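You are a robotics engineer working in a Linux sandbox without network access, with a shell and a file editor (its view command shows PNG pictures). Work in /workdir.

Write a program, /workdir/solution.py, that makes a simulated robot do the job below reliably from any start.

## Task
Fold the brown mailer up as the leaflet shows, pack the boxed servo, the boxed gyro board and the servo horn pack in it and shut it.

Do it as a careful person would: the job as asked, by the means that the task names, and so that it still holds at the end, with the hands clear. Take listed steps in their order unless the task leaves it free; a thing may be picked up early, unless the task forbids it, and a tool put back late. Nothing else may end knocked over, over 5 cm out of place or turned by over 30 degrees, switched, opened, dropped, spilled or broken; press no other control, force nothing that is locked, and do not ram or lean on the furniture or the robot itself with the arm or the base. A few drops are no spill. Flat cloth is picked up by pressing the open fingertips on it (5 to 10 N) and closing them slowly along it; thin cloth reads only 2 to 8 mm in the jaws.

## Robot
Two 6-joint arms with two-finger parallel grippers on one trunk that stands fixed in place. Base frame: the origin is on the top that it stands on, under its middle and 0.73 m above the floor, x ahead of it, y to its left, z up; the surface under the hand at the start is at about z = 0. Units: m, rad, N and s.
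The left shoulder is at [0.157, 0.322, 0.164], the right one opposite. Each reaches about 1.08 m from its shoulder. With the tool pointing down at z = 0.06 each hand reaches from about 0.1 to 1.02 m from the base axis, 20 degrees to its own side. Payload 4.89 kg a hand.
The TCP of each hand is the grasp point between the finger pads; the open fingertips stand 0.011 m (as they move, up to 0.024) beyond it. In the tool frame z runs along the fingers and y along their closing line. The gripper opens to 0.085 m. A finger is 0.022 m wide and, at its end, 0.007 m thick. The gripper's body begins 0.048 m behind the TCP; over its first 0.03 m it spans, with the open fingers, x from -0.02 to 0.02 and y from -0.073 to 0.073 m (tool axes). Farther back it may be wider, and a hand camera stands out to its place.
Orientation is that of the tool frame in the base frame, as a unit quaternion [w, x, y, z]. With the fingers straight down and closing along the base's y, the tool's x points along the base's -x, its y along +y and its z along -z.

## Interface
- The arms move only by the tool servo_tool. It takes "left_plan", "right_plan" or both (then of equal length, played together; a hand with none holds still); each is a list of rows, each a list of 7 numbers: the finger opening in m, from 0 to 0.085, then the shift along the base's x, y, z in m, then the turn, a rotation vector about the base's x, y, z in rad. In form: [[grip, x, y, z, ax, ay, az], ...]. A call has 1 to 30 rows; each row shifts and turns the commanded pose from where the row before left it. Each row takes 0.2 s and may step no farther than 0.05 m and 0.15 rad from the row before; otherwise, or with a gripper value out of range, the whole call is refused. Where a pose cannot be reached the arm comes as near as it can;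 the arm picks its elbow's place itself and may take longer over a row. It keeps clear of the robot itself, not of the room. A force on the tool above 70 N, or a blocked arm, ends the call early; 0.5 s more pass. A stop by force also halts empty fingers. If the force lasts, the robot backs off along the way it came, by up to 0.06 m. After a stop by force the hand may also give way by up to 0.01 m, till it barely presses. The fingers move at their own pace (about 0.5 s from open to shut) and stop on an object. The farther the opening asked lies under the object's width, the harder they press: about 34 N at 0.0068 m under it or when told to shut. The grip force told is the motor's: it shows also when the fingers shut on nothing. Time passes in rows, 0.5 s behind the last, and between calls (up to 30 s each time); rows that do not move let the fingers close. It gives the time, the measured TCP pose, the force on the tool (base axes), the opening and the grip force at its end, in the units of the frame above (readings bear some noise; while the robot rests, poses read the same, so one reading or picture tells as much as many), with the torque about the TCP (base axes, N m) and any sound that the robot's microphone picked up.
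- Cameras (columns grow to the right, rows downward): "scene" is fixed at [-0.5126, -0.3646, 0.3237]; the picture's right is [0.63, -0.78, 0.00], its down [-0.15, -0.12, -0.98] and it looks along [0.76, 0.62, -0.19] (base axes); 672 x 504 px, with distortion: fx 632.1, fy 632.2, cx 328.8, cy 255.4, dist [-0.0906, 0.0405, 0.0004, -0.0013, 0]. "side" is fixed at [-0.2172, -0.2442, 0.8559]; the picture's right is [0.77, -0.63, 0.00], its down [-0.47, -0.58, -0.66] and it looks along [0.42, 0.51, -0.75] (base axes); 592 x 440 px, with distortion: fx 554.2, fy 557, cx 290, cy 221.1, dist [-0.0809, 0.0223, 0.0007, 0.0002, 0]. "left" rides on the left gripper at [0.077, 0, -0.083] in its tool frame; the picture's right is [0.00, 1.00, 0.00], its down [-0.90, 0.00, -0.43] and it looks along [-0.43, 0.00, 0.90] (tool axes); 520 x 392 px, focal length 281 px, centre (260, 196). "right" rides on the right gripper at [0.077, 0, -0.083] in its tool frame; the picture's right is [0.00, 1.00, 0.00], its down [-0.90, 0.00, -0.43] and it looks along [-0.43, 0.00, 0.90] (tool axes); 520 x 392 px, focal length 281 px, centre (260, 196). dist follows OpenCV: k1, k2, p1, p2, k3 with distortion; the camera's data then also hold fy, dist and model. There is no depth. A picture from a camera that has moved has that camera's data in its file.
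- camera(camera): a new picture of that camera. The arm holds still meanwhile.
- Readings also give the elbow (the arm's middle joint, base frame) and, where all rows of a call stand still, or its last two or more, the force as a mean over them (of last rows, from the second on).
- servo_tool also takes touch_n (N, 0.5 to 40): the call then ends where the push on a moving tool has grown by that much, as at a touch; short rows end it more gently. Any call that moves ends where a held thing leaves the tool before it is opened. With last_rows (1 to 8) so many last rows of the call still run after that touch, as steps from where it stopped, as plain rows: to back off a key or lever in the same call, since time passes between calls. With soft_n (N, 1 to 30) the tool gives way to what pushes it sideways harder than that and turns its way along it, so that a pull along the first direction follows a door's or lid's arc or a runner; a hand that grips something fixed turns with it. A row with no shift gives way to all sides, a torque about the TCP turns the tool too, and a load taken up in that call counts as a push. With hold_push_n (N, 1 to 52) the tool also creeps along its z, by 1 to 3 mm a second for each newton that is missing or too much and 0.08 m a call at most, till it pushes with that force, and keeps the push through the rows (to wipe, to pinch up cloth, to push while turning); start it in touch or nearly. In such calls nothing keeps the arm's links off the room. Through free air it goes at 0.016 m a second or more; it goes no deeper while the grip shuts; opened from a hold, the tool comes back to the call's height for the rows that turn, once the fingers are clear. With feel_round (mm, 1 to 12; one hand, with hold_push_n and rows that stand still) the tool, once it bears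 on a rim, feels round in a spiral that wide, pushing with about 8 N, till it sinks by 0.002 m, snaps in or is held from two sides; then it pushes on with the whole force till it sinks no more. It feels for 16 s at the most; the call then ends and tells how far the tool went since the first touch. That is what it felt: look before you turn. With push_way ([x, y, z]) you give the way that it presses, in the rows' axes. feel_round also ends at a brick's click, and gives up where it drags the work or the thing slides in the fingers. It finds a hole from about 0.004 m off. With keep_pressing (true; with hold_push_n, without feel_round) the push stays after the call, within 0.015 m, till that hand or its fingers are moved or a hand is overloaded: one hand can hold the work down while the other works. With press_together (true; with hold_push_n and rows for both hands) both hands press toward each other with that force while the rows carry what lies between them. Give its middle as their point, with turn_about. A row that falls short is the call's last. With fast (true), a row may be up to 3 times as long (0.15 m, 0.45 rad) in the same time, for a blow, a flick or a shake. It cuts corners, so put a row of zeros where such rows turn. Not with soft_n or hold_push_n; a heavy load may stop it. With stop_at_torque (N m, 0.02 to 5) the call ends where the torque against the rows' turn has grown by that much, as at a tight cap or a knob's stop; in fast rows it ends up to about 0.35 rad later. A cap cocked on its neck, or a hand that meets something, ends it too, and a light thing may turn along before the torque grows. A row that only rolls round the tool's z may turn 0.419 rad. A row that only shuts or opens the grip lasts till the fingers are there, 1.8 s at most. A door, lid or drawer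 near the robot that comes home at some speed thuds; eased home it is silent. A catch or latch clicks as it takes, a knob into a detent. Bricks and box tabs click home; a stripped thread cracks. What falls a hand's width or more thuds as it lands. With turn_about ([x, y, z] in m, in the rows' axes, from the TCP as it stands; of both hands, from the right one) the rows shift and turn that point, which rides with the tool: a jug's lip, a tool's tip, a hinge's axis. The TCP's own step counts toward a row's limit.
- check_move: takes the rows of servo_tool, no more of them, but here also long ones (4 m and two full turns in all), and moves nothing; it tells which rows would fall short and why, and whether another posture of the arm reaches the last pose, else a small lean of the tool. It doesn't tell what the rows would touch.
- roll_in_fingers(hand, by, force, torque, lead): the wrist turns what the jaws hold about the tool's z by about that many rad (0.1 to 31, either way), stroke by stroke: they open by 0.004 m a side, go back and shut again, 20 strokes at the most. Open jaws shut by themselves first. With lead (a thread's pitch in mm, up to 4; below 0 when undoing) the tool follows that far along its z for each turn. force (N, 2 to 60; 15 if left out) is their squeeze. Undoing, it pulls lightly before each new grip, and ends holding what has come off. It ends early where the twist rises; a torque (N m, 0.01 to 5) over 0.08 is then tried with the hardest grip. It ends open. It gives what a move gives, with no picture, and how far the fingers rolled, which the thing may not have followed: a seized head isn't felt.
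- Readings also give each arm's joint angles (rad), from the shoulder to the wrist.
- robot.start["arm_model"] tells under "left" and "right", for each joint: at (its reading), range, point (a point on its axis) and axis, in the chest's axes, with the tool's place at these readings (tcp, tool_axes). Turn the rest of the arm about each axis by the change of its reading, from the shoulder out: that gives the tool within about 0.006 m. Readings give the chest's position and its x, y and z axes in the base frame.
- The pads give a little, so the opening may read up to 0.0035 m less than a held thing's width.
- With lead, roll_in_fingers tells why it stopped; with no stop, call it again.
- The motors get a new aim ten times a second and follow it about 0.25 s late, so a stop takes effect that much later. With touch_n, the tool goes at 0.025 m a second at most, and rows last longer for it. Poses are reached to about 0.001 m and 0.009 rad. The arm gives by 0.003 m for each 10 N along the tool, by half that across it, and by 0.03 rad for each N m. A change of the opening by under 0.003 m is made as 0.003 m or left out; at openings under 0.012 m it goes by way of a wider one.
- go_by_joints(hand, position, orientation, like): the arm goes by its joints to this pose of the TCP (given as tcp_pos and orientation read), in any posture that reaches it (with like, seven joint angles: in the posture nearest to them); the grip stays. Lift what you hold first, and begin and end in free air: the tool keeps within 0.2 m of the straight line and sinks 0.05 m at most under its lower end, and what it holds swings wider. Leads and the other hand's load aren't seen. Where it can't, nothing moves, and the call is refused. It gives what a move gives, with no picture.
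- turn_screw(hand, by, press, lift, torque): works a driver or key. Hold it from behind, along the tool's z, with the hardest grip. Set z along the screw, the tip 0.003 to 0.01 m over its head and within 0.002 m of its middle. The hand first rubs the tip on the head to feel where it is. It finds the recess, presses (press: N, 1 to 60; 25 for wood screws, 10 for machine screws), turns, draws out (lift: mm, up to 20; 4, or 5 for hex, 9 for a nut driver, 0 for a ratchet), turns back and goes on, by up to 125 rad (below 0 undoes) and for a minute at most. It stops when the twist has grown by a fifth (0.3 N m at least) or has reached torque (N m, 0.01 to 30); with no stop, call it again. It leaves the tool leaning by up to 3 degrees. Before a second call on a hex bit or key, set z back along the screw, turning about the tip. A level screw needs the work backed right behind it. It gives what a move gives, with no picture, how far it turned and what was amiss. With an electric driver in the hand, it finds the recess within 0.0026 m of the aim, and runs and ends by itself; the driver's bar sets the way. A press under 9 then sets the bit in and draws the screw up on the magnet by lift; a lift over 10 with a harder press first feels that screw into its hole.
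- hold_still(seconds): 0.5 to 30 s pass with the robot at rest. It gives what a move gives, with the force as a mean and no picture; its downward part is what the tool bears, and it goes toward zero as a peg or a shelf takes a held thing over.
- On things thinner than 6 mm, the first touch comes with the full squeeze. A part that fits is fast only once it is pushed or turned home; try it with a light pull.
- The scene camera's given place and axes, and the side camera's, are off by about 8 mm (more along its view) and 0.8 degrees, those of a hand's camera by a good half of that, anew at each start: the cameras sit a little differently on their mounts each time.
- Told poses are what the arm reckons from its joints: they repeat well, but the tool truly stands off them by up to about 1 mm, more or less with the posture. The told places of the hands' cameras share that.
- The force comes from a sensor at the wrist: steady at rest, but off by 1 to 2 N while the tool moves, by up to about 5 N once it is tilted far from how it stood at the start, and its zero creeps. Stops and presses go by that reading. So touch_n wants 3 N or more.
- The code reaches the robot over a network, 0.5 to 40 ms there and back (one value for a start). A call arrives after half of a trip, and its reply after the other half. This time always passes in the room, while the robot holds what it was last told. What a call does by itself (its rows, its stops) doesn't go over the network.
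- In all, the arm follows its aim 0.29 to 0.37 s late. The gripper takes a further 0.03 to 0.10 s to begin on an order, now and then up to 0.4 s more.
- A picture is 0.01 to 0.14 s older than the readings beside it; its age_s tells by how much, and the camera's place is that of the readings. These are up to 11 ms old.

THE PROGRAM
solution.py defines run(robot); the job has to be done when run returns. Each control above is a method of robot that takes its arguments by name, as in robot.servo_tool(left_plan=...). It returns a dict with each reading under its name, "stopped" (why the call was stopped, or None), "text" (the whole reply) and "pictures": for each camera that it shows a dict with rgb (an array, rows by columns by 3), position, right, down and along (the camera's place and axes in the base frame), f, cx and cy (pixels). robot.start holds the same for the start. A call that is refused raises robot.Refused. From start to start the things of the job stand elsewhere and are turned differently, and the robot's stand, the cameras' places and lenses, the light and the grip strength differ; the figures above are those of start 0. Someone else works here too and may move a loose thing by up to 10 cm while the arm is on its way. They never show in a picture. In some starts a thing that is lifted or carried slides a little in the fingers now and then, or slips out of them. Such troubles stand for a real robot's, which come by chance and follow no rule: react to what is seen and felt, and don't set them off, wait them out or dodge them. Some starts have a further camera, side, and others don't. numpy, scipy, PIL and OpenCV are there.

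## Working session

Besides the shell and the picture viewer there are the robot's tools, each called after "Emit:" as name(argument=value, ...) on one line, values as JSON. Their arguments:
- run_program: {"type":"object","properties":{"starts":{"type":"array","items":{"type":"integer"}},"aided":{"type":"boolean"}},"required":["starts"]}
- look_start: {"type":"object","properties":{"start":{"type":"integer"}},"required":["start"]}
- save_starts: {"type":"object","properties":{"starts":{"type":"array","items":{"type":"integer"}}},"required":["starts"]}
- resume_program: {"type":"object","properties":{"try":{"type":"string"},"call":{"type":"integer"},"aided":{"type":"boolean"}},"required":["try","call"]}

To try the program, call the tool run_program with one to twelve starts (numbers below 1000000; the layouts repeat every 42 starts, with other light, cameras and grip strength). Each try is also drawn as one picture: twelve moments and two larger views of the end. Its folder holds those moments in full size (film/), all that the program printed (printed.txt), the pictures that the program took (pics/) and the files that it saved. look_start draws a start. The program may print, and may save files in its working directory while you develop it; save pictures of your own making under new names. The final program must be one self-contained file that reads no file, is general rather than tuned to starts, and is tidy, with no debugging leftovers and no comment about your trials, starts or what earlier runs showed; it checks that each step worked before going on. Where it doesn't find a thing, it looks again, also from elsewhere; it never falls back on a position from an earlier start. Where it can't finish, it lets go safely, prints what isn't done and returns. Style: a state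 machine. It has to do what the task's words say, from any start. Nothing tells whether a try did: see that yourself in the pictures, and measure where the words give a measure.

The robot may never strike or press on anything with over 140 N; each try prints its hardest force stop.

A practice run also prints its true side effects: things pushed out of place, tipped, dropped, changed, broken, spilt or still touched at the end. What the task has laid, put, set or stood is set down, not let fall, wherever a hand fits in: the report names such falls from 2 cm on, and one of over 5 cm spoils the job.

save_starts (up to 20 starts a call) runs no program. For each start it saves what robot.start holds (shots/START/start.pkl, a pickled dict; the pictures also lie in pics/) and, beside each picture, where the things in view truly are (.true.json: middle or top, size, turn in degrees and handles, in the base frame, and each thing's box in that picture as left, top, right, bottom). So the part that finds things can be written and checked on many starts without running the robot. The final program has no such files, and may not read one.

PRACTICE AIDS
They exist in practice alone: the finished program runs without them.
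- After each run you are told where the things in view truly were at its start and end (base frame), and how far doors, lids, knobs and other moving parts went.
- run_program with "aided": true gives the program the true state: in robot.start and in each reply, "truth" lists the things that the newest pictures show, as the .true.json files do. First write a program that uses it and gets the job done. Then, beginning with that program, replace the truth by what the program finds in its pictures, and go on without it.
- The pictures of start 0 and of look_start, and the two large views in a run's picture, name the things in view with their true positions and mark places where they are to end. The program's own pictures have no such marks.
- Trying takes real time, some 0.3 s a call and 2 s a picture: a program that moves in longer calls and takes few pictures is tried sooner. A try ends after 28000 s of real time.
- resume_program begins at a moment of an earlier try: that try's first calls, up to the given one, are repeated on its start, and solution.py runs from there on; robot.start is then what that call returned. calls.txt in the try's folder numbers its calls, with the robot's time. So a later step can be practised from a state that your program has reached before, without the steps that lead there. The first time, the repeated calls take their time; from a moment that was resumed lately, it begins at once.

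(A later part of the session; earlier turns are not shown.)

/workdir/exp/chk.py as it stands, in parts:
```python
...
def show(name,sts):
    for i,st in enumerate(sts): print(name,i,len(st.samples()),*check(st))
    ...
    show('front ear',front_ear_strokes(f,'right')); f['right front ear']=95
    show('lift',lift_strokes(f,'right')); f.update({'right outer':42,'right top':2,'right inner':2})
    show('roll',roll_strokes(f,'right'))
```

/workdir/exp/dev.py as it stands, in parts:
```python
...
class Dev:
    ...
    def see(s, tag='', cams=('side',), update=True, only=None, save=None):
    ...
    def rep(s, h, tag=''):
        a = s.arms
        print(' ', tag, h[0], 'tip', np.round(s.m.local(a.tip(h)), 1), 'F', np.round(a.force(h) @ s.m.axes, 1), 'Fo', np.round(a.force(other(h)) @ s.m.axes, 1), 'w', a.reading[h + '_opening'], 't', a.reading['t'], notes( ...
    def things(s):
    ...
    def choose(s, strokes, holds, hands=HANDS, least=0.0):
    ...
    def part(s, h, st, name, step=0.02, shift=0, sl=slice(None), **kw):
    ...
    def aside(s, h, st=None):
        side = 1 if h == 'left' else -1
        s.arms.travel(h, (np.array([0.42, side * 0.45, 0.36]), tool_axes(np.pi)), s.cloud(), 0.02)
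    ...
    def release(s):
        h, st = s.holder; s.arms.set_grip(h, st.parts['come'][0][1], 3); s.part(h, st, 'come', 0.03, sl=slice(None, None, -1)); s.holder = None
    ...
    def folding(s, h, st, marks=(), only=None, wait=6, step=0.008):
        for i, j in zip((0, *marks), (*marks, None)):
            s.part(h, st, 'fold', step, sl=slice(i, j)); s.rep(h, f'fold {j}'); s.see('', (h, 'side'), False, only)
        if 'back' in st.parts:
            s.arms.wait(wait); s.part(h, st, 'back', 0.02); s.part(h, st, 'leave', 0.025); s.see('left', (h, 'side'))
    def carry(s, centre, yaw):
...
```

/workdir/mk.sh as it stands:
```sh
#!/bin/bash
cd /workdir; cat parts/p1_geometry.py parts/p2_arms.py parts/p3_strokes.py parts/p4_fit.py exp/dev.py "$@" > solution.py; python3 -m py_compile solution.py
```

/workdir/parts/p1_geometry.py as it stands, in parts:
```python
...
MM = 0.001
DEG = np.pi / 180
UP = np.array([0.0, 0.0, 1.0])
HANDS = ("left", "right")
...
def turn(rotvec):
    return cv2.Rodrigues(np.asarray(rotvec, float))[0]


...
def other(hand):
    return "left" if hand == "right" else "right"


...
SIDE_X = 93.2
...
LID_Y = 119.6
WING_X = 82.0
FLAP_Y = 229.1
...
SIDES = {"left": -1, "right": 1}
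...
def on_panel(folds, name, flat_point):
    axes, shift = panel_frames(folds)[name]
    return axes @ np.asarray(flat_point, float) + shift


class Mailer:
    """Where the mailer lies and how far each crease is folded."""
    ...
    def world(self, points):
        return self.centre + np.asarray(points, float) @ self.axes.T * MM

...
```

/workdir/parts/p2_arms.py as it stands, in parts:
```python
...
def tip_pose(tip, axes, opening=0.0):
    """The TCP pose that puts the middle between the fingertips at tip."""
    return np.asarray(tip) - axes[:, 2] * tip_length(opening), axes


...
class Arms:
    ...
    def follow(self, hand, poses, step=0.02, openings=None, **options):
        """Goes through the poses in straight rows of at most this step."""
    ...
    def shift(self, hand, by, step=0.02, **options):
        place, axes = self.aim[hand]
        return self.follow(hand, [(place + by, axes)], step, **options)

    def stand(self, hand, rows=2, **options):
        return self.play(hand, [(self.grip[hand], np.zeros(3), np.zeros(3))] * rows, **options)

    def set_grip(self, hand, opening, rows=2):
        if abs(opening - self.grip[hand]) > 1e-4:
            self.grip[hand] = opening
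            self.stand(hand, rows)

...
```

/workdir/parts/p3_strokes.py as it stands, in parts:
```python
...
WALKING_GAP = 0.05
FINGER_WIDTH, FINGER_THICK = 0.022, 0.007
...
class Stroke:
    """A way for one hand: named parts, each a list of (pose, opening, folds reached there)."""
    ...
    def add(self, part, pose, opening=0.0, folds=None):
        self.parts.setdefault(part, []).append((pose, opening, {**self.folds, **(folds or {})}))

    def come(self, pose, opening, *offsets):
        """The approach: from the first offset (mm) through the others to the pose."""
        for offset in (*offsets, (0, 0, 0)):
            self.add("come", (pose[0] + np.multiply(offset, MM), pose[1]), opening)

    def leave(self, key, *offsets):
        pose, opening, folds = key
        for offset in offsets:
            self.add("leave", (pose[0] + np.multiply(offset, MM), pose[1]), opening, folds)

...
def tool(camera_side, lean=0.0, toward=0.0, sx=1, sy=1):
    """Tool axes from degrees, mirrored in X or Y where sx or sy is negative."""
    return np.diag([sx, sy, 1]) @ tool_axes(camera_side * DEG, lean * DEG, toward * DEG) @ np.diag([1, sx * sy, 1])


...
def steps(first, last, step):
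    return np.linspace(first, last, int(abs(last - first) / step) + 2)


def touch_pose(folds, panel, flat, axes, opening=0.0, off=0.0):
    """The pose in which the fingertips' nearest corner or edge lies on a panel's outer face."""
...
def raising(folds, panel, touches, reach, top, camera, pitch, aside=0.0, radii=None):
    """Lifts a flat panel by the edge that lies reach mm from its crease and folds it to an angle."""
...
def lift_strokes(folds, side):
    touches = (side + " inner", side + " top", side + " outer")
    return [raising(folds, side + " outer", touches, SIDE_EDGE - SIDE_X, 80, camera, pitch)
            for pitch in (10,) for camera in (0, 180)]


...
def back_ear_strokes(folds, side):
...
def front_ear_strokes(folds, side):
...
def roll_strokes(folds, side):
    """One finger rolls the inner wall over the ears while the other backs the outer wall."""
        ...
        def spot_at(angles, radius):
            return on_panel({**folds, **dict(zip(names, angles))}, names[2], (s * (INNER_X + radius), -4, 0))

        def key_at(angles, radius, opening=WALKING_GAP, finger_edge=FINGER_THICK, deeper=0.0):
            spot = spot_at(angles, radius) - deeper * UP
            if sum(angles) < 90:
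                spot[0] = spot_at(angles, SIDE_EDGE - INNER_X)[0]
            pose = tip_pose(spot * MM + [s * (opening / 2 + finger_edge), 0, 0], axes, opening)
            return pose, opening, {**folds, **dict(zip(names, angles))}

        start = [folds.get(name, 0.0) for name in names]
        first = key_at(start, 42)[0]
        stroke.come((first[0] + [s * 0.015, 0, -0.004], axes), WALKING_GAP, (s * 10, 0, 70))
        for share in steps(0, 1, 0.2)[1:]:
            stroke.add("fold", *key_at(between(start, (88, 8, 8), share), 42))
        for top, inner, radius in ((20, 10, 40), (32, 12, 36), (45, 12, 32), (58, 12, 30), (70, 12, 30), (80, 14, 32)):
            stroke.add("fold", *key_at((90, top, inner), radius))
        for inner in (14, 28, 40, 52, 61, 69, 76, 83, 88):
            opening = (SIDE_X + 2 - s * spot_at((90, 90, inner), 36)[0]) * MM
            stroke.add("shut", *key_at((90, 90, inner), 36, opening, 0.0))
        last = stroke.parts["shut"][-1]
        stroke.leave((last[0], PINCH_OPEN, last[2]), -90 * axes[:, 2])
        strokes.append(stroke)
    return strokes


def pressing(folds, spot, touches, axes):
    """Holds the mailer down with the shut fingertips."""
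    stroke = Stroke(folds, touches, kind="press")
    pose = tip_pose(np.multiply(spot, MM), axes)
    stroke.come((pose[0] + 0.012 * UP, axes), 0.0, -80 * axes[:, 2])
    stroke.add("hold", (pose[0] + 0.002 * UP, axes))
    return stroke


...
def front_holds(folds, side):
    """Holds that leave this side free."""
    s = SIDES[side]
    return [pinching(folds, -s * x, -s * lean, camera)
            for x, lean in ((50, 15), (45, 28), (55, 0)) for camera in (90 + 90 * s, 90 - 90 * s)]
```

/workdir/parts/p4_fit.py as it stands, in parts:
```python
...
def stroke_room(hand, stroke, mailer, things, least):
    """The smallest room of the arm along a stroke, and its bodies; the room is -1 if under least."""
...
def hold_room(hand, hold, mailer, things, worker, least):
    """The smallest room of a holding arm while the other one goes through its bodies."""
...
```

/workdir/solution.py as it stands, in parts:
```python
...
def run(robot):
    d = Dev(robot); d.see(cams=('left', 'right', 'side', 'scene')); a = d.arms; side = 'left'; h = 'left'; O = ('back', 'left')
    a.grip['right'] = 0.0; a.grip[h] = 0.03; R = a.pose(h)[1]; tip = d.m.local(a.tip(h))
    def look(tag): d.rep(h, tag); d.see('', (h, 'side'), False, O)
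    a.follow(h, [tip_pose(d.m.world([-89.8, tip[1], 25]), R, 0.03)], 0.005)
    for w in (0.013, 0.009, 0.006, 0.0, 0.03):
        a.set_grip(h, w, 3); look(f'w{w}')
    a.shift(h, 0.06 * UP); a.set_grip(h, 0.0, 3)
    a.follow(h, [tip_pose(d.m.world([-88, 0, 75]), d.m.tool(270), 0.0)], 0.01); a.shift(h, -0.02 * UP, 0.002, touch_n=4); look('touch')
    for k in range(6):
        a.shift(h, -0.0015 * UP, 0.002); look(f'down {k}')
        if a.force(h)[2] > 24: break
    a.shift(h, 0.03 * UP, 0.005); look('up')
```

```bash
cd /workdir; python3 - <<'E'
s=open('parts/p3_strokes.py').read()
s=s.replace('''        for inner in (14, 28, 40, 52, 61, 69, 76, 83, 88):
            opening = (SIDE_X + 2 - s * spot_at((90, 90, inner), 36)[0]) * MM
            stroke.add("shut", *key_at((90, 90, inner), 36, opening, 0.0))''','''        for inner, radius in ((14, 36), (28, 39), (40, 44), (52, 49), (61, 52), (69, 53), (76, 53), (83, 53), (88, 53)):
            opening = (SIDE_X + 2 - s * spot_at((90, 90, inner), radius)[0]) * MM
            stroke.add("shut", *key_at((90, 90, inner), radius, opening, 0.0))''')
open('parts/p3_strokes.py','w').write(s)
E
cat > exp/g2.py <<'E'
def run(robot):
    d = Dev(robot, {'left outer': 39, 'left top': 2, 'left inner': 2, 'left back ear': 92}); d.see(cams=('left', 'right', 'side', 'scene')); a = d.arms; side = 'left'; h = 'left'; O = ('back', 'left')
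    a.grip['right'] = 0.0; a.grip[h] = 0.05; f = d.m.folds
    st = roll_strokes(f, side)[0]
    def look(tag): d.rep(h, tag); d.see('', (h, 'side'), False, O)
    for i, j in ((0, 3), (3, 5), (5, 7), (7, 9)):
        d.part(h, st, 'shut', 0.005, sl=slice(i, j)); look(f'shut {j}')
    for w in (0.0, 0.03):
        a.set_grip(h, w, 3); look(f'w{w}')
    a.shift(h, 0.075 * UP); a.set_grip(h, 0.0, 3); look('up')
    a.follow(h, [tip_pose(d.m.world([-88, 0, 75]), d.m.tool(270), 0.0)], 0.01); a.shift(h, -0.02 * UP, 0.002, touch_n=4); look('touch')
    a.stand(h, 8, hold_push_n=20); look('pressed')
    a.shift(h, 0.03 * UP, 0.005); look('up')
E
./mk.sh exp/g2.py
```

```text
(no output)
```

Emit:
resume_program(try="runs/032_start23", call=210, aided=true)

```text
start 23: the program ran to its end; ended at 471 s after 36 calls; force stops 0; side effects: pk mailer front is still touched; picture: runs/036_start23/film.png
truly, at the start (base frame, m): brown mailer middle [0.271, -0.088, 0.002], turned 123.0 degrees; boxed servo middle [0.241, -0.355, 0.01], turned -131.0 degrees; brown mailer inside top [0.267, -0.09, 0.003], turned 123.0 degrees; boxed gyro board middle [0.056, 0.094, 0.009], turned 40.0 degrees; servo horn pack middle [0.261, 0.208, 0.009], turned -30.0 degrees; brown mailer front wall middle [0.344, -0.04, 0.002], turned to 0.0 degrees (shut 90.0, open 0.0); brown mailer left front ear middle [0.406, -0.137, 0.002], turned to -0.0 degrees (shut 90.0, open 0.0); brown mailer right front ear middle [0.28, 0.055, 0.002], turned to -0.0 degrees (shut 90.0, open 0.0); brown mailer left inner wall middle [0.377, -0.251, 0.002], turned to 0.0 degrees (shut 90.0, open 0.0); brown mailer left wall top middle [0.358, -0.222, 0.002], turned to 0.0 degrees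 (shut 90.0, open 0.0)
truly, at the end (base frame, m): brown mailer middle [0.279, -0.089, 0.002], turned -100.0 degrees; boxed servo middle [0.294, -0.377, 0.01], turned -149.0 degrees; brown mailer inside top [0.283, -0.089, 0.003], turned -100.0 degrees; boxed gyro board middle [0.056, 0.094, 0.009], turned 40.0 degrees; servo horn pack middle [0.261, 0.208, 0.009], turned -30.0 degrees; brown mailer left wall top middle [0.294, 0.0, 0.064], turned to 93.2 degrees (shut 90.0, open 0.0); brown mailer front wall middle [0.223, -0.079, 0.033], turned to 89.9 degrees (shut 90.0, open 0.0); brown mailer left lid wing middle [0.354, 0.005, 0.12], turned to 0.6 degrees (shut 90.0, open 0.0); brown mailer right front ear middle [0.203, -0.192, 0.032], turned to -0.4 degrees (shut 90.0, open 0.0); brown mailer left inner wall middle [0.294, -0.003, 0.033], turned to 86.2 degrees (shut 90.0, open 0.0); brown mailer left outer wall middle [0.295, 0.004, 0.033], turned to 89.6 degrees (shut 90.0, open 0.0); brown mailer left front ear middle [0.263, 0.006, 0.032], turned to 89.5 degrees (shut 90.0, open 0.0); brown mailer lid middle [0.337, -0.099, 0.12], turned to 1.9 degrees (shut 90.0, open 0.0); brown mailer right outer wall middle [0.257, -0.212, 0.002], turned to 0.1 degrees (shut 90.0, open 0.0); brown mailer back wall middle [0.335, -0.098, 0.033], turned to 88.0 degrees (shut 90.0, open 0.0); brown mailer right wall top middle [0.251, -0.246, 0.002], turned to 0.0 degrees (shut 90.0, open 0.0)
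truly, parts that move: brown mailer front wall turns from 90 (shut) to 0 (open) degrees: 0 at the start, 0 to 90.2 on the way, 89.9 at the end; brown mailer left front ear turns from 90 (shut) to 0 (open) degrees: -0 at the start, -0 to 93.4 on the way, 89.5 at the end; brown mailer right front ear turns from 90 (shut) to 0 (open) degrees: -0 at the start, -0.4 to -0 on the way, -0.4 at the end; brown mailer left inner wall turns from 90 (shut) to 0 (open) degrees: 0 at the start, 0 to 110.7 on the way, 86.2 at the end; brown mailer left wall top turns from 90 (shut) to 0 (open) degrees: 0 at the start, 0 to 98.8 on the way, 93.2 at the end; brown mailer right outer wall turns from 90 (shut) to 0 (open) degrees: 0.2 at the start, 0.1 to 0.2 on the way, 0.1 at the end; brown mailer right wall top turns from 90 (shut) to 0 (open) degrees: 0 at the start, 0 to 0 on the way, 0 at the end; brown mailer back wall turns from 90 (shut) to 0 (open) degrees: 79.6 at the start, 79.5 to 92.4 on the way, 88 at the end
SEE  ([0.278, -0.089, 0.002], -100.0) 0 back=85.6 front=90.0 LBE=92.2 LFE=93.4 LI=10.7 LO=90.5 LT=83.7 lid=2.2 RBE=-13.6
  shut 3 l tip [-72.8  -3.7  38.4] F [-0.7  0.3  3.2] Fo [ 1.   0.5 -0.1] w 0.0445 t 450.7 
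SEE  ([0.278, -0.089, 0.002], -100.0) 0 back=85.9 LFE=93.4 LI=28.0 LO=90.4 LT=98.4 RBE=-13.6
  shut 5 l tip [-77.9  -3.3  20.4] F [-1.7  0.8  3.5] Fo [ 2.8 -0.4  0.5] w 0.0341 t 453.1 
SEE  ([0.278, -0.089, 0.002], -100.0) 0 back=86.1 LFE=92.8 LI=51.4 LO=90.4 LT=98.8 RBE=-13.6
  shut 7 l tip [-82.5  -3.1  17.7] F [ 0.9 -1.4 12.7] Fo [ 4.6 -0.9  0.6] w 0.0252 t 455.0 
SEE  ([0.278, -0.09, 0.002], -100.0) 0 back=86.1 LFE=89.5 LI=64.0 LO=89.1 LT=97.3 RBE=-13.6
  shut 9 l tip [-86.1  -3.   17.7] F [ 1.1 -1.1 18.9] Fo [0.9 0.1 0.1] w 0.02 t 456.1 
SEE  ([0.279, -0.088, 0.002], -100.0) 0 back=86.1 LFE=89.5 LI=85.9 LO=89.0 LT=81.8
  w0.0 l tip [-90.   -2.9  17.1] F [-3.8  0.2 18.2] Fo [0.  0.3 0.3] w 0.0096 t 457.7 
SEE  ([0.278, -0.089, 0.002], -100.0) 0 back=86.1 LFE=89.6 LI=110.5 LO=90.1 LT=69.6 RBE=-13.6
  w0.03 l tip [-90.4  -3.1  17.8] F [ 0.3  0.2 -0.2] Fo [0.1 0.1 0.8] w 0.0304 t 460.1 
SEE  ([0.279, -0.089, 0.002], -100.0) 0 back=86.0 LFE=89.5 LI=100.6 LO=89.7 LT=78.6 RBE=-13.6
  up l tip [-89.2  -3.3  86.5] F [ 0.   0.  -0.6] Fo [0.8 0.  0.8] w 0.0 t 463.1 
SEE  ([0.279, -0.089, 0.002], -100.0) 0 back=86.0 LFE=89.5 LI=99.9 LO=89.6 LT=79.3 RBE=-13.6
  touch l tip [-87.8   0.6  66.7] F [-0.1  0.1  1.6] Fo [ 1.2 -0.2  0.6] w 0.0 t 466.3 ['heard: click, click', "stopped in row 7 (left hand): the force on the tool changed by as much as was asked; the commanded pose now lies on the row's line, as far along as the tool got"]
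SEE  ([0.279, -0.089, 0.002], -100.0) 0 back=87.8 LFE=89.5 LI=98.8 LO=89.6 LT=80.5 RBE=-13.6
  pressed l tip [-86.5   0.8  64.4] F [ 0.  -4.9 21.5] Fo [ 0.7 -0.1  0.3] w 0.0 t 468.6 
SEE  ([0.279, -0.089, 0.002], -100.0) 0 back=88.0 LFE=89.8 LI=86.1 LO=90.2 LT=94.3
  up l tip [-88.2   0.2  87.3] F [-0.1  0.4 -0.6] Fo [ 0.6 -0.2  0.1] w 0.0 t 470.8 
SEE  ([0.279, -0.089, 0.002], -100.0) 0 back=88.0 LFE=89.5 LI=86.2 LO=89.6 LT=93.2
```

```bash
cd /workdir; python3 - <<'E'
s=open('parts/p3_strokes.py').read()
s=s.replace('(52, 49), (61, 52), (69, 53), (76, 53), (83, 53), (88, 53))','(52, 48), (61, 50), (69, 50), (76, 49), (83, 48), (88, 48))')
s=s.replace('''def pressing(folds, spot, touches, axes):''','''def wing_strokes(folds, side):
    """One finger folds a wing over while the other backs the lid."""
    s = SIDES[side]
    wing = side + " wing"
    strokes = []
    for camera, lean in ((0, 50), (0, 62), (180, 68)):
        axes = tool(camera, lean, 0, s)
        corner = FINGER_WIDTH / 2 * np.array([s * np.cos(lean * DEG), 0, -np.sin(lean * DEG)])
        stroke = Stroke(folds, (wing, "lid"))
        lid_back = on_panel(folds, "lid", (0, LID_Y + 60, 0))[1]

        def key_at(angle, off=0.0):
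            depth = np.interp(angle, [90, 150], [43, 37])
            spot = on_panel({**folds, wing: angle}, wing, (s * (WING_X + depth), LID_Y + 62, -off))
            opening = WALKING_GAP if angle < 90 else min(WALKING_GAP, (lid_back - spot[1]) * MM)
            behind = opening / 2 + FINGER_THICK * np.clip((95 - angle) / 10, 0, 1)
            return tip_pose(spot * MM + corner + [0, behind, 0], axes, opening), opening, {wing: angle}

        stroke.come(key_at(0, 12)[0], WALKING_GAP, (s * 45, 0, 45))
        for angle in steps(0, 152, 8):
            stroke.add("fold", *key_at(angle))
        for angle in (135, 120, 105, 90, 78):
            stroke.add("back", *key_at(angle))
        last = stroke.parts["back"][-1]
        stroke.leave((last[0], last[1], {wing: 90}), (s * 15, 0, 5), (s * 50, 0, 50))
        strokes.append(stroke)
    return strokes


# The lid's and the flap's folds, and how far from the flap's crease the fingertip bears on it.
TUCK = [(0, 0, 48), (15, 0, 48), (30, 0, 48), (45, 0, 48), (60, 0, 48), (72, 0, 48), (80, 0, 48), (88, 2, 41),
        (88, 15, 34), (88, 30, 34), (87, 45, 34), (84, 60, 34), (78, 72, 34), (70, 82, 34), (62, 90, 34), (57, 98, 34),
        (56, 106, 34), (57, 112, 34), (62, 113, 34), (67, 111, 34), (70, 108, 34)]


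def lid_strokes(folds):
    """Brings the lid down, breaks the flap over the front wall, lifts it and tucks it in behind that wall."""
    strokes = []
    for x, camera, lean in ((x, camera, lean) for x, lean in ((0, 0), (25, 15), (-25, -15)) for camera in (90, 270)):
        stroke = Stroke(folds, ("lid", "flap"), x=x)

        def pose_at(lid, flap, radius, off=0.0):
            axes = turn([np.interp(lid + flap, [0, 60, 120, 170], [-14, 0, 0, 12]) * DEG, 0, 0]) @ tool(camera, lean, 0)
            return touch_pose({**folds, "lid": lid + 90 - folds["back"], "flap": flap}, "flap", (x, FLAP_Y + radius), axes, off=off)

        stroke.come(pose_at(0, 0, 48, 15), 0.0, (0, 10, 40))
        for lid, flap, radius in TUCK:
            stroke.add("fold", pose_at(lid, flap, radius), 0.0, {"lid": lid, "flap": flap})
        stroke.leave(stroke.parts["fold"][-1], (0, -15, 3), (0, -15, 50))
        strokes.append(stroke)
    return strokes


def pressing(folds, spot, touches, axes):''')
s+='''

def top_holds(folds, side):
    """Holds on the top of a finished side wall."""
    s = SIDES[side]
    touches = (side + " top", side + " inner", side + " outer")
    return [pressing(folds, (s * 96, -15, 66), touches, tool(camera, lean, 0, s)) for lean in (22, 35) for camera in (0, 270, 90)]
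'''
open('parts/p3_strokes.py','w').write(s)
E
cat > exp/g2.py <<'E'
def do_side(d, side, h, upright):
    a = d.arms; O = ('back', side); d.m.folds['front'] = 90; f = d.m.folds; s = SIDES[side]
    def look(tag): d.rep(h, tag); d.see('', (h, 'side'), False, O)
    _, st, hold = d.choose(back_ear_strokes(f, side), front_holds(f, side), [h])
    d.hold(other(h), hold); d.come(h, st); d.folding(h, st, (), O)
    f = d.m.folds; _, st, _ = d.choose([front_ear_strokes(f, side)[k] for k in (0, 2, 3)], [hold], [h])
    d.come(h, st); d.folding(h, st, (), O)
    f = d.m.folds; _, st, _ = d.choose(lift_strokes(f, side), [hold], [h], -0.005)
    d.raising(h, st, 7, 3, (), O); f = d.m.folds; f.update({side + ' outer': 39, side + ' top': 2, side + ' inner': 2})
    _, st, _ = d.choose(roll_strokes(f, side), [hold], [h], -0.005)
    d.come(h, st); d.part(h, st, 'fold', 0.008); look('fold'); d.part(h, st, 'shut', 0.005); look('shut')
    for w in (0.0, 0.03):
        a.set_grip(h, w, 3); look(f'w{w}')
    a.shift(h, 0.075 * UP); a.set_grip(h, 0.0, 3)
    a.follow(h, [tip_pose(d.m.world([s * 88, 0, 75]), d.m.tool(270), 0.0)], 0.01); a.shift(h, -0.02 * UP, 0.002, touch_n=4); look('touch')
    a.stand(h, 8, hold_push_n=18); look('pressed')
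    a.shift(h, 0.06 * UP, 0.01); d.see('', (h, 'side', 'scene'))
def run(robot):
    d = Dev(robot, {'left outer': 90, 'left top': 90, 'left inner': 90, 'left back ear': 90}); d.see(cams=('left', 'right', 'side', 'scene')); a = d.arms
    a.shift('left', 0.05 * UP); a.set_grip('right', 0.03); a.shift('right', 0.07 * UP); d.aside('right'); d.aside('left')
    d.carry((0.28, 0.09), 280)
    do_side(d, 'right', 'right', False)
E
./mk.sh exp/g2.py; cat > exp/c2.py <<'E'
from chk import *
f={'front':90,'back':88,'lid':2}
for s in ('left','right'):
    for n in ('back ear','front ear','outer','top','inner'): f[s+' '+n]=90
show('wing',wing_strokes(f,'right')); f['left wing']=f['right wing']=90
show('lid',lid_strokes(f)); show('top',top_holds(f,'right'))
T=cKDTree(np.array([[9,9,9.]]))
def fit(strokes,holds,m):
    out={}
    for hand in HANDS:
        for i,st in enumerate(strokes):
            r,b=stroke_room(hand,st,m,T,-0.0)
            if not b: continue
            rr=[hold_room(other(hand),h,m,T,b,0.0) for h in holds]
            out[hand[0]+str(i)]=(round(r*1000),round(max(rr)*1000),int(np.argmax(rr)))
    return out
for c,y in (((0.28,0.09),280),((0.28,0),270),((0.28,-0.09),260),((0.33,0),270)):
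    g={**f,'left wing':0,'right wing':0}; m=Mailer(c,y*DEG,g); print(c,y)
    print(' wingR',fit(wing_strokes(g,'right'),front_holds(g,'right'),m))
    m=Mailer(c,y*DEG,f)
    for s in SIDES: print(' lid',s,fit(lid_strokes(f),top_holds(f,s),m))
E
PYTHONPATH=$PYTHONPATH:exp:. python3 exp/c2.py; tail -1 runs/036_start23/calls.txt
```

```text
wing 0 9 (9,) (-1.0, 'lid', 'fold', 20)
wing 1 9 (9,) (-0.8, 'lid', 'fold', 20)
wing 2 9 (9,) (-0.4, 'lid', 'fold', 20)
lid 0 12 (5.7, 'front', 'fold', 20) (4.8, 'flap', 'fold', 20)
lid 1 12 (5.7, 'front', 'fold', 20) (4.8, 'flap', 'fold', 20)
lid 2 12 (3.4, 'front', 'fold', 20) (3.5, 'flap', 'fold', 20)
lid 3 12 (3.4, 'front', 'fold', 20) (3.5, 'flap', 'fold', 20)
lid 4 12 (3.4, 'front', 'fold', 20) (3.5, 'flap', 'fold', 20)
lid 5 12 (3.4, 'front', 'fold', 20) (3.5, 'flap', 'fold', 20)
top 0 3 (9,) (9,)
top 1 3 (6.8, 'right wing', 'hold', 0) (9,)
top 2 3 (6.8, 'right wing', 'hold', 0) (9,)
top 3 3 (9,) (9,)
top 4 3 (9,) (9,)
top 5 3 (9,) (9,)
(0.28, 0.09) 280
 wingR {'l0': (56, -1000, 0), 'l1': (49, -1000, 0), 'l2': (2, -1000, 0), 'r0': (56, 22, 4), 'r1': (69, 22, 4), 'r2': (74, 22, 4)}
 lid left {'l0': (79, -1000, 0), 'l1': (68, -1000, 0), 'l2': (72, -1000, 0), 'l3': (63, -1000, 0), 'l4': (36, -1000, 0), 'l5': (36, -1000, 0), 'r0': (79, -1000, 0), 'r1': (68, -1000, 0), 'r2': (75, -1000, 0), 'r3': (63, -1000, 0), 'r4': (70, -1000, 0), 'r5': (70, -1000, 0)}
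 lid right {'l0': (79, 14, 4), 'l1': (68, 14, 4), 'l2': (72, 11, 3), 'l3': (63, 14, 4), 'l4': (36, 14, 4), 'l5': (36, 14, 4), 'r0': (79, -1000, 0), 'r1': (68, -1000, 0), 'r2': (75, -1000, 0), 'r3': (63, -1000, 0), 'r4': (70, -1000, 0), 'r5': (70, -1000, 0)}
(0.28, 0) 270
 wingR {'r0': (49, 22, 4), 'r1': (28, 22, 4), 'r2': (21, 22, 4)}
 lid left {'l0': (79, -1000, 0), 'l1': (56, -1000, 0), 'l2': (71, -1000, 0), 'l3': (62, -1000, 0), 'l4': (75, -1000, 0), 'l5': (62, -1000, 0), 'r0': (79, 13, 4), 'r1': (56, 13, 4), 'r2': (75, 13, 4), 'r3': (62, 13, 4), 'r4': (71, 11, 3), 'r5': (62, 13, 4)}
 lid right {'l0': (79, 14, 4), 'l1': (56, 14, 4), 'l2': (71, 11, 3), 'l3': (62, 14, 4), 'l4': (75, 14, 4), 'l5': (62, 14, 4), 'r0': (79, -1000, 0), 'r1': (56, -1000, 0), 'r2': (75, -1000, 0), 'r3': (62, -1000, 0), 'r4': (71, -1000, 0), 'r5': (62, -1000, 0)}
(0.28, -0.09) 260
 wingR {}
 lid left {'l0': (79, -1000, 0), 'l1': (68, -1000, 0), 'l2': (70, -1000, 0), 'l3': (70, -1000, 0), 'l4': (75, -1000, 0), 'l5': (63, -1000, 0), 'r0': (79, 13, 4), 'r1': (68, 13, 4), 'r2': (36, 13, 4), 'r3': (36, 13, 4), 'r4': (72, 11, 3), 'r5': (63, 13, 4)}
 lid right {'l0': (79, -1000, 0), 'l1': (68, -1000, 0), 'l2': (70, -1000, 0), 'l3': (70, -1000, 0), 'l4': (75, -1000, 0), 'l5': (63, -1000, 0), 'r0': (79, -1000, 0), 'r1': (68, -1000, 0), 'r2': (36, -1000, 0), 'r3': (36, -1000, 0), 'r4': (72, -1000, 0), 'r5': (63, -1000, 0)}
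(0.33, 0) 270
 wingR {'r0': (56, 22, 4), 'r1': (69, 22, 4), 'r2': (66, 22, 4)}
 lid left {'l0': (79, -1000, 0), 'l1': (79, -1000, 0), 'l2': (70, -1000, 0), 'l3': (70, -1000, 0), 'l4': (75, -1000, 0), 'l5': (75, -1000, 0), 'r0': (79, 13, 4), 'r1': (79, 13, 4), 'r2': (75, 13, 4), 'r3': (75, 13, 4), 'r4': (70, 11, 3), 'r5': (70, 13, 4)}
 lid right {'l0': (79, 14, 4), 'l1': (79, 14, 4), 'l2': (70, 11, 3), 'l3': (70, 14, 4), 'l4': (75, 14, 4), 'l5': (75, 14, 4), 'r0': (79, -1000, 0), 'r1': (79, -1000, 0), 'r2': (75, -1000, 0), 'r3': (75, -1000, 0), 'r4': (70, -1000, 0), 'r5': (70, -1000, 0)}
246 470.9 s camera
```

```bash
cd /workdir; cat >> exp/g2.py <<'E'
    f = d.m.folds; h = 'right'; st = wing_strokes(f, 'right')[0]; O = ('wing', 'lid', 'back')
    d.come(h, st); d.folding(h, st, (5, 12, 17), O)
E
./mk.sh exp/g2.py
```

```text
(no output)
```

Emit:
resume_program(try="runs/036_start23", call=246, aided=true)

```text
start 23: the program ran to its end; ended at 666 s after 110 calls; force stops 0; side effects: pk mailer front is still touched; picture: runs/037_start23/film.png
truly, at the start (base frame, m): brown mailer middle [0.271, -0.088, 0.002], turned 123.0 degrees; boxed servo middle [0.241, -0.355, 0.01], turned -131.0 degrees; brown mailer inside top [0.267, -0.09, 0.003], turned 123.0 degrees; boxed gyro board middle [0.056, 0.094, 0.009], turned 40.0 degrees; servo horn pack middle [0.261, 0.208, 0.009], turned -30.0 degrees; brown mailer front wall middle [0.344, -0.04, 0.002], turned to 0.0 degrees (shut 90.0, open 0.0); brown mailer left front ear middle [0.406, -0.137, 0.002], turned to -0.0 degrees (shut 90.0, open 0.0); brown mailer right front ear middle [0.28, 0.055, 0.002], turned to -0.0 degrees (shut 90.0, open 0.0); brown mailer left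 inner wall middle [0.377, -0.251, 0.002], turned to 0.0 degrees (shut 90.0, open 0.0); brown mailer left wall top middle [0.358, -0.222, 0.002], turned to 0.0 degrees (shut 90.0, open 0.0)
truly, at the end (base frame, m): brown mailer middle [0.279, 0.09, 0.002], turned -80.0 degrees; boxed servo middle [0.294, -0.377, 0.01], turned -149.0 degrees; brown mailer inside top [0.283, 0.09, 0.003], turned -80.0 degrees; boxed gyro board middle [0.056, 0.094, 0.009], turned 40.0 degrees; servo horn pack middle [0.256, 0.22, 0.009], turned -28.0 degrees; brown mailer left front ear middle [0.232, 0.173, 0.032], turned to 89.5 degrees (shut 90.0, open 0.0); brown mailer front wall middle [0.223, 0.08, 0.033], turned to 89.9 degrees (shut 90.0, open 0.0); brown mailer left wall top middle [0.263, 0.178, 0.064], turned to 92.7 degrees (shut 90.0, open 0.0); brown mailer left inner wall middle [0.264, 0.175, 0.033], turned to 86.6 degrees (shut 90.0, open 0.0); brown mailer left outer wall middle [0.263, 0.182, 0.033], turned to 89.6 degrees (shut 90.0, open 0.0); brown mailer left back ear middle [0.294, 0.184, 0.032], turned to 89.5 degrees (shut 90.0, open 0.0); brown mailer right lid wing middle [0.325, 0.013, 0.12], turned to 87.7 degrees (shut 90.0, open 0.0); brown mailer back wall middle [0.334, 0.099, 0.033], turned to 90.1 degrees (shut 90.0, open 0.0); brown mailer left lid wing middle [0.316, 0.203, 0.12], turned to 0.5 degrees (shut 90.0, open 0.0); brown mailer lid middle [0.334, 0.099, 0.12], turned to 0.0 degrees (shut 90.0, open 0.0); brown mailer right wall top middle [0.301, -0.04, 0.054], turned to 53.0 degrees (shut 90.0, open 0.0)
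truly, parts that move: brown mailer front wall turns from 90 (shut) to 0 (open) degrees: 0 at the start, 0 to 91.2 on the way, 89.9 at the end; brown mailer left front ear turns from 90 (shut) to 0 (open) degrees: -0 at the start, -0 to 93.4 on the way, 89.5 at the end; brown mailer right front ear turns from 90 (shut) to 0 (open) degrees: -0 at the start, -0.6 to 158.4 on the way, 89.5 at the end; brown mailer left inner wall turns from 90 (shut) to 0 (open) degrees: 0 at the start, 0 to 110.7 on the way, 86.6 at the end; brown mailer left wall top turns from 90 (shut) to 0 (open) degrees: 0 at the start, 0 to 98.8 on the way, 92.7 at the end; brown mailer left outer wall turns from 90 (shut) to 0 (open) degrees: 90.5 at the start, 89 to 90.5 on the way, 89.6 at the end; brown mailer left lid wing turns from 90 (shut) to 0 (open) degrees: 0.6 at the start, 0.5 to 0.6 on the way, 0.5 at the end; brown mailer right outer wall turns from 90 (shut) to 0 (open) degrees: 0.1 at the start, 0.1 to 90.5 on the way, 51.5 at the end
  1.2   8.2] F [ 6.8 -0.2 -0.4] Fo [-4.8  0.1  1.3] w 0.0501 t 590.8 
SEE walked ([0.279, 0.091, 0.002], -80.0) 0 back=89.0 LBE=89.5 RI=8.7 RO=3.5 RT=9.0
  fold None r tip [124.1   0.1 109.5] F [ 1.9 -0.5 -0.8] Fo [-0.2 -0.5  0.2] w 0.0501 t 597.1 
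SEE  ([0.279, 0.09, 0.002], -80.0) 0 LBE=89.5 RBE=93.2 RI=6.3 RO=74.7 RT=7.1
SEE left ([0.279, 0.089, 0.002], -80.0) 0 back=89.0 front=90.0 LBE=89.5 LFE=89.5 LI=86.3 LO=89.6 LT=93.0
fit 12 right (0, 0)
  fold r tip [87.  -3.1 65.4] F [ 1.7 -1.2  2.5] Fo [ 0.2  0.4 -0.1] w 0.0501 t 618.8 
SEE  ([0.279, 0.09, 0.002], -80.0) 0 RBE=93.2 RFE=93.3 RI=10.6 RO=90.5 RT=83.8
  shut r tip [86.8 -2.3 22.4] F [-2.8 -0.4 13.4] Fo [3.5 0.2 0.2] w 0.0172 t 623.5 
SEE  ([0.279, 0.089, 0.002], -80.0) 0 RBE=89.5 RFE=89.5 RI=93.0 RO=89.1 RT=77.2
  w0.0 r tip [89.1 -2.5 22.2] F [ 3.4 -3.4 17.3] Fo [-2.5 -0.5  0.8] w 0.0092 t 625.5 
SEE  ([0.279, 0.09, 0.002], -80.0) 0 RBE=89.6 RFE=89.6 RI=109.5 RO=90.0 RT=70.6
  w0.03 r tip [89.5 -2.7 22.9] F [ 1.1 -0.8  0.3] Fo [ 0.   0.1 -0.3] w 0.03 t 627.9 
SEE  ([0.279, 0.09, 0.002], -80.0) 0 RBE=89.5 RFE=89.5 RI=109.3 RO=89.9 RT=69.4
  touch r tip [88.1  1.1 67.7] F [ 1.  -0.8  0.6] Fo [ 0.1 -0.2  0. ] w 0.0 t 633.7 ["stopped in row 6 (right hand): the force on the tool changed by as much as was asked; the commanded pose now lies on the row's line, as far along as the tool got"]
SEE  ([0.279, 0.089, 0.002], -80.0) 0 RBE=89.5 RFE=89.5 RI=109.1 RO=89.9 RT=69.5
  pressed r tip [87.7  1.  67. ] F [ 1.8 -3.6 18. ] Fo [-0.1  0.3 -0.3] w 0.0 t 636.1 
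SEE  ([0.279, 0.09, 0.002], -80.0) 0 RBE=89.6 RFE=89.5 RI=108.7 RO=89.9 RT=69.8
SEE  ([0.279, 0.089, 0.002], -80.0) 0 front=90.0 LBE=89.5 LFE=89.5 LI=86.4 LO=89.6 LT=93.0 RI=108.9 RO=89.9 RT=69.5
  fold 5 r tip [127.9  68.7 118.6] F [ 4.1  1.3 -1.8] Fo [-2.  -2.4 -0.1] w 0.0497 t 649.9 
SEE  ([0.278, 0.089, 0.003], -81.0) 2 back=90.3 LBE=89.5 RBE=89.5 RW=14.4
  fold 12 r tip [ 96.1  46.1 118. ] F [ 4.4 -0.3 -2.1] Fo [-2.2 -0.9  0. ] w 0.0497 t 652.1 
SEE  ([0.279, 0.09, 0.003], -80.0) 1 LBE=89.5 lid=3.6 RBE=89.8 RW=77.9
  fold 17 r tip [ 69.8  40.9 117.6] F [ 4.5 -0.8 -2.2] Fo [-2.3  0.3  0. ] w 0.036 t 654.7 
SEE  ([0.279, 0.09, 0.003], -80.0) 1 LBE=89.5 lid=2.1 RBE=89.8 RW=123.6
  fold None r tip [ 57.9  48.6 118. ] F [ 4.3 -1.3 -1.9] Fo [-2.1  0.3  0. ] w 0.02 t 656.2 
SEE  ([0.279, 0.091, 0.002], -79.0) 0 LBE=89.5 RBE=89.8 RW=148.8
SEE left ([0.279, 0.09, 0.002], -80.0) 0 back=90.1 front=89.9 LBE=89.5 LFE=89.5 LI=86.6 LO=89.6 LT=92.7 RT=53.0 RW=87.7
```

```bash
cd /workdir; grep -E " 62[3-9]\.| 63[0-4]\." runs/037_start23/calls.txt | tr '\n' ';'; cat > exp/g2.py <<'E'
def run(robot):
    d = Dev(robot, {'left outer': 90, 'left top': 90, 'left inner': 90, 'left back ear': 90}); d.see(cams=('left', 'right', 'side', 'scene')); a = d.arms
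    side = h = 'right'; s = 1; O = ('back', side); a.grip = {'left': 0.0, 'right': 0.03}
    def look(tag): d.rep(h, tag); d.see('', (h, 'side'), False, O)
    out = d.m.axes @ [s, 0, 0]
    a.shift(h, 0.015 * out, 0.003, touch_n=4); look('touch')
    a.stand(h, 4, hold_push_n=8, push_way=list(map(float, out))); look('push')
    for k in range(3):
        a.shift(h, -0.003 * UP, 0.001, hold_push_n=8, push_way=list(map(float, out))); look(f'down {k}')
    a.shift(h, -0.008 * out); look('off')
    a.shift(h, 0.075 * UP); a.set_grip(h, 0.0, 3)
    a.follow(h, [tip_pose(d.m.world([s * 88, 0, 75]), d.m.tool(270), 0.0)], 0.01); a.shift(h, -0.02 * UP, 0.002, touch_n=4); look('touch')
    a.stand(h, 8, hold_push_n=18); look('pressed')
    a.shift(h, 0.06 * UP, 0.01); d.see('', (h, 'side', 'scene'))
    f = d.m.folds; h = 'right'; st = wing_strokes(f, 'right')[0]; O = ('wing', 'lid', 'back')
    d.come(h, st); d.folding(h, st, (5, 12, 17), O)
    d.release(); d.aside('left'); d.aside('right'); d.carry((0.3, 0), 270)
    f = d.m.folds; h = 'left'; _, st, hold = d.choose(wing_strokes(f, 'left'), front_holds(f, 'left'), [h])
    d.hold(other(h), hold); d.come(h, st); d.folding(h, st, (5, 12, 17), O); d.release(); d.aside('left'); d.aside('right')
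E
./mk.sh exp/g2.py
```

```text
315 623.5 s servo_tool;316 623.5 s camera;317 623.5 s camera;318 625.5 s servo_tool;319 625.5 s camera;320 625.5 s camera;321 627.9 s servo_tool;322 627.9 s camera;323 628.0 s camera;324 629.4 s servo_tool;325 630.9 s servo_tool;326 632.0 s servo_tool;327 633.7 s servo_tool;328 633.7 s camera;329 633.8 s camera;
```

Emit:
resume_program(try="runs/037_start23", call=323, aided=true)

```text
start 23: the program crashed; ended at 675 s after 55 calls; force stops 0; side effects: pk mailer front is still touched; picture: runs/038_start23/film.png
truly, at the start (base frame, m): brown mailer middle [0.271, -0.088, 0.002], turned 123.0 degrees; boxed servo middle [0.241, -0.355, 0.01], turned -131.0 degrees; brown mailer inside top [0.267, -0.09, 0.003], turned 123.0 degrees; boxed gyro board middle [0.056, 0.094, 0.009], turned 40.0 degrees; servo horn pack middle [0.261, 0.208, 0.009], turned -30.0 degrees; brown mailer front wall middle [0.344, -0.04, 0.002], turned to 0.0 degrees (shut 90.0, open 0.0); brown mailer left front ear middle [0.406, -0.137, 0.002], turned to -0.0 degrees (shut 90.0, open 0.0); brown mailer right front ear middle [0.28, 0.055, 0.002], turned to -0.0 degrees (shut 90.0, open 0.0); brown mailer left inner wall middle [0.377, -0.251, 0.002], turned to 0.0 degrees (shut 90.0, open 0.0); brown mailer left wall top middle [0.358, -0.222, 0.002], turned to 0.0 degrees (shut 90.0, open 0.0)
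truly, at the end (base frame, m): brown mailer middle [0.279, 0.088, 0.002], turned -80.0 degrees; boxed servo middle [0.294, -0.377, 0.01], turned -149.0 degrees; brown mailer inside top [0.283, 0.089, 0.003], turned -80.0 degrees; boxed gyro board middle [0.056, 0.094, 0.009], turned 40.0 degrees; servo horn pack middle [0.256, 0.22, 0.009], turned -28.0 degrees; brown mailer left front ear middle [0.233, 0.172, 0.032], turned to 89.5 degrees (shut 90.0, open 0.0); brown mailer front wall middle [0.224, 0.079, 0.033], turned to 89.8 degrees (shut 90.0, open 0.0); brown mailer left wall top middle [0.264, 0.177, 0.065], turned to 92.8 degrees (shut 90.0, open 0.0); brown mailer left inner wall middle [0.265, 0.174, 0.033], turned to 86.6 degrees (shut 90.0, open 0.0); brown mailer left outer wall middle [0.263, 0.181, 0.033], turned to 89.6 degrees (shut 90.0, open 0.0); brown mailer right lid wing middle [0.326, 0.012, 0.12], turned to 88.0 degrees (shut 90.0, open 0.0); brown mailer back wall middle [0.335, 0.098, 0.033], turned to 90.2 degrees (shut 90.0, open 0.0); brown mailer left lid wing middle [0.316, 0.202, 0.12], turned to 0.5 degrees (shut 90.0, open 0.0); brown mailer lid middle [0.335, 0.098, 0.12], turned to 0.1 degrees (shut 90.0, open 0.0); brown mailer right wall top middle [0.302, -0.041, 0.054], turned to 52.8 degrees (shut 90.0, open 0.0); brown mailer right inner wall middle [0.297, -0.01, 0.063], turned to 65.1 degrees (shut 90.0, open 0.0)
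truly, parts that move: brown mailer front wall turns from 90 (shut) to 0 (open) degrees: 0 at the start, 0 to 91.2 on the way, 89.8 at the end; brown mailer left front ear turns from 90 (shut) to 0 (open) degrees: -0 at the start, -0 to 89.5 on the way, 89.5 at the end; brown mailer right front ear turns from 90 (shut) to 0 (open) degrees: -0 at the start, -0.6 to 158.4 on the way, 89.5 at the end; brown mailer left inner wall turns from 90 (shut) to 0 (open) degrees: 0 at the start, 0 to 86.6 on the way, 86.6 at the end; brown mailer left wall top turns from 90 (shut) to 0 (open) degrees: 0 at the start, 0 to 93.2 on the way, 92.8 at the end; brown mailer left lid wing turns from 90 (shut) to 0 (open) degrees: 0.6 at the start, 0.5 to 0.6 on the way, 0.5 at the end; brown mailer left outer wall turns from 90 (shut) to 0 (open) degrees: 89.6 at the start, 89.6 to 89.6 on the way, 89.6 at the end; brown mailer lid turns from 90 (shut) to 0 (open) degrees: 1.9 at the start, 0.1 to 6.9 on the way, 0.1 at the end
RT=69.3
  down 1 r tip [104.7  -3.2  13.5] F [-6.6 -1.3  6.4] Fo [7.4 1.4 0.1] w 0.0312 t 634.6 
SEE  ([0.28, 0.086, 0.002], -81.0) 0 back=89.1 RFE=89.5 RI=109.6 RO=89.9 RT=69.3
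  down 2 r tip [104.6  -3.   11. ] F [-8.7 -2.3  8.3] Fo [ 8.   1.  -0.2] w 0.0312 t 636.1 
SEE  ([0.28, 0.086, 0.002], -81.0) 0 back=89.1 RFE=89.5 RI=109.6 RO=89.9 RT=69.3
  off r tip [99.3 -3.5  6.8] F [ 1.3 -1.  -0.1] Fo [ 0.2 -0.3 -0.2] w 0.0304 t 637.1 
SEE  ([0.279, 0.088, 0.002], -80.0) 0 back=89.1 RFE=89.5 RI=109.6 RO=89.9 RT=69.2
  touch r tip [91.1 -1.  67.8] F [ 0.9 -0.9  1. ] Fo [-0.1  0.  -0.2] w 0.0 t 642.8 ["stopped in row 4 (right hand): the force on the tool changed by as much as was asked; the commanded pose now lies on the row's line, as far along as the tool got"]
SEE  ([0.279, 0.088, 0.002], -80.0) 0 LBE=89.5 RFE=89.5 RI=109.4 RO=89.9 RT=69.4
  pressed r tip [90.2 -0.7 67.3] F [ 3.7 -4.9 18.8] Fo [-0.7 -0.2  0. ] w 0.0 t 645.1 
SEE  ([0.279, 0.088, 0.002], -80.0) 0 LBE=89.5 RFE=89.8 RI=109.5 RO=90.3 RT=69.2
SEE  ([0.279, 0.088, 0.002], -80.0) 0 front=89.9 LBE=89.5 LFE=89.5 LI=86.4 LO=89.6 LT=92.9 RI=109.2 RO=89.9 RT=69.4
  fold 5 r tip [127.8  69.2 118.4] F [ 4.4  1.5 -1.8] Fo [-2.1 -2.1 -0.1] w 0.0497 t 659.0 
SEE  ([0.279, 0.088, 0.003], -81.0) 2 back=90.1 lid=6.9 RW=14.8
  fold 12 r tip [ 96.1  47.  118.1] F [ 4.3  0.1 -2.6] Fo [-2.3 -0.5  0.1] w 0.0497 t 661.1 
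SEE  ([0.28, 0.089, 0.003], -80.0) 2 lid=3.6 RBE=89.8 RW=78.5
  fold 17 r tip [ 70.   41.3 117.9] F [ 4.4 -0.9 -2.4] Fo [-1.9 -0.1 -0.1] w 0.036 t 663.7 
SEE  ([0.28, 0.089, 0.002], -80.0) 1 lid=2.0 RBE=89.8 RW=123.1
  fold None r tip [ 57.1  48.9 118.5] F [ 4.2 -1.  -2.1] Fo [-1.7  0.2  0.4] w 0.0204 t 665.3 
SEE  ([0.28, 0.089, 0.002], -79.0) 0 RBE=89.8 RW=149.6
SEE left ([0.279, 0.088, 0.002], -80.0) 0 back=90.2 front=89.8 LFE=89.5 LI=86.6 LO=89.6 LT=92.8 RI=65.1 RT=52.8 RW=88.0
Traceback (most recent call last):
  File "solution.py", line 1012, in run
    d.release(); d.aside('left'); d.aside('right'); d.carry((0.3, 0), 270)
    ~~~~~~~~~^^
  File "solution.py", line 971, in release
    h, st = s.holder; s.arms.set_grip(h, st.parts['come'][0][1], 3); s.part(h, st, 'come', 0.03, sl=slice(None, None, -1)); s.holder = None
    ^^^^^
TypeError: cannot unpack non-iterable NoneType object
```

```bash
cd /workdir; sed -i "s/'w', a.reading\[h + '_opening'\], 't'/'w', a.reading[h + '_opening'], a.reading[h + '_finger_force'], 't'/" exp/dev.py; cat > exp/g2.py <<'E'
def run(robot):
    d = Dev(robot, {'left outer': 90, 'left top': 90, 'left inner': 90, 'left back ear': 90}); d.see(cams=('left', 'right', 'side', 'scene')); a = d.arms
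    side = h = 'right'; s = 1; O = ('back', side); a.grip = {'left': 0.0, 'right': 0.03}
    def look(tag): d.rep(h, tag); d.see('', (h, 'side'), False, O)
    a.shift(h, 0.003 * UP); a.set_grip(h, 0.007, 3); look('light')
    for k in range(4):
        a.shift(h, -0.003 * UP, 0.001); look(f'down {k}')
    a.set_grip(h, 0.03, 3); look('open')
    a.shift(h, 0.075 * UP); a.set_grip(h, 0.0, 3)
    a.follow(h, [tip_pose(d.m.world([s * 88, 0, 75]), d.m.tool(270), 0.0)], 0.01); a.shift(h, -0.02 * UP, 0.002, touch_n=4); look('touch')
    a.stand(h, 8, hold_push_n=18); look('pressed')
    a.shift(h, 0.06 * UP, 0.01); d.see('', (h, 'side', 'scene'))
    if d.m.folds['right top'] < 80: return
    f = d.m.folds; h = 'right'; st = wing_strokes(f, 'right')[0]; O = ('wing', 'lid', 'back')
    d.come(h, st); d.folding(h, st, (5, 12, 17), O)
    a.set_grip('left', 0.03); a.shift('left', 0.07 * UP); d.aside('left'); d.aside('right'); d.carry((0.3, 0), 270)
    f = d.m.folds; h = 'left'; _, st, hold = d.choose(wing_strokes(f, 'left'), front_holds(f, 'left'), [h])
    d.hold(other(h), hold); d.come(h, st); d.folding(h, st, (5, 12, 17), O); d.release(); d.aside('left'); d.aside('right')
E
./mk.sh exp/g2.py
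```

```text
(no output)
```

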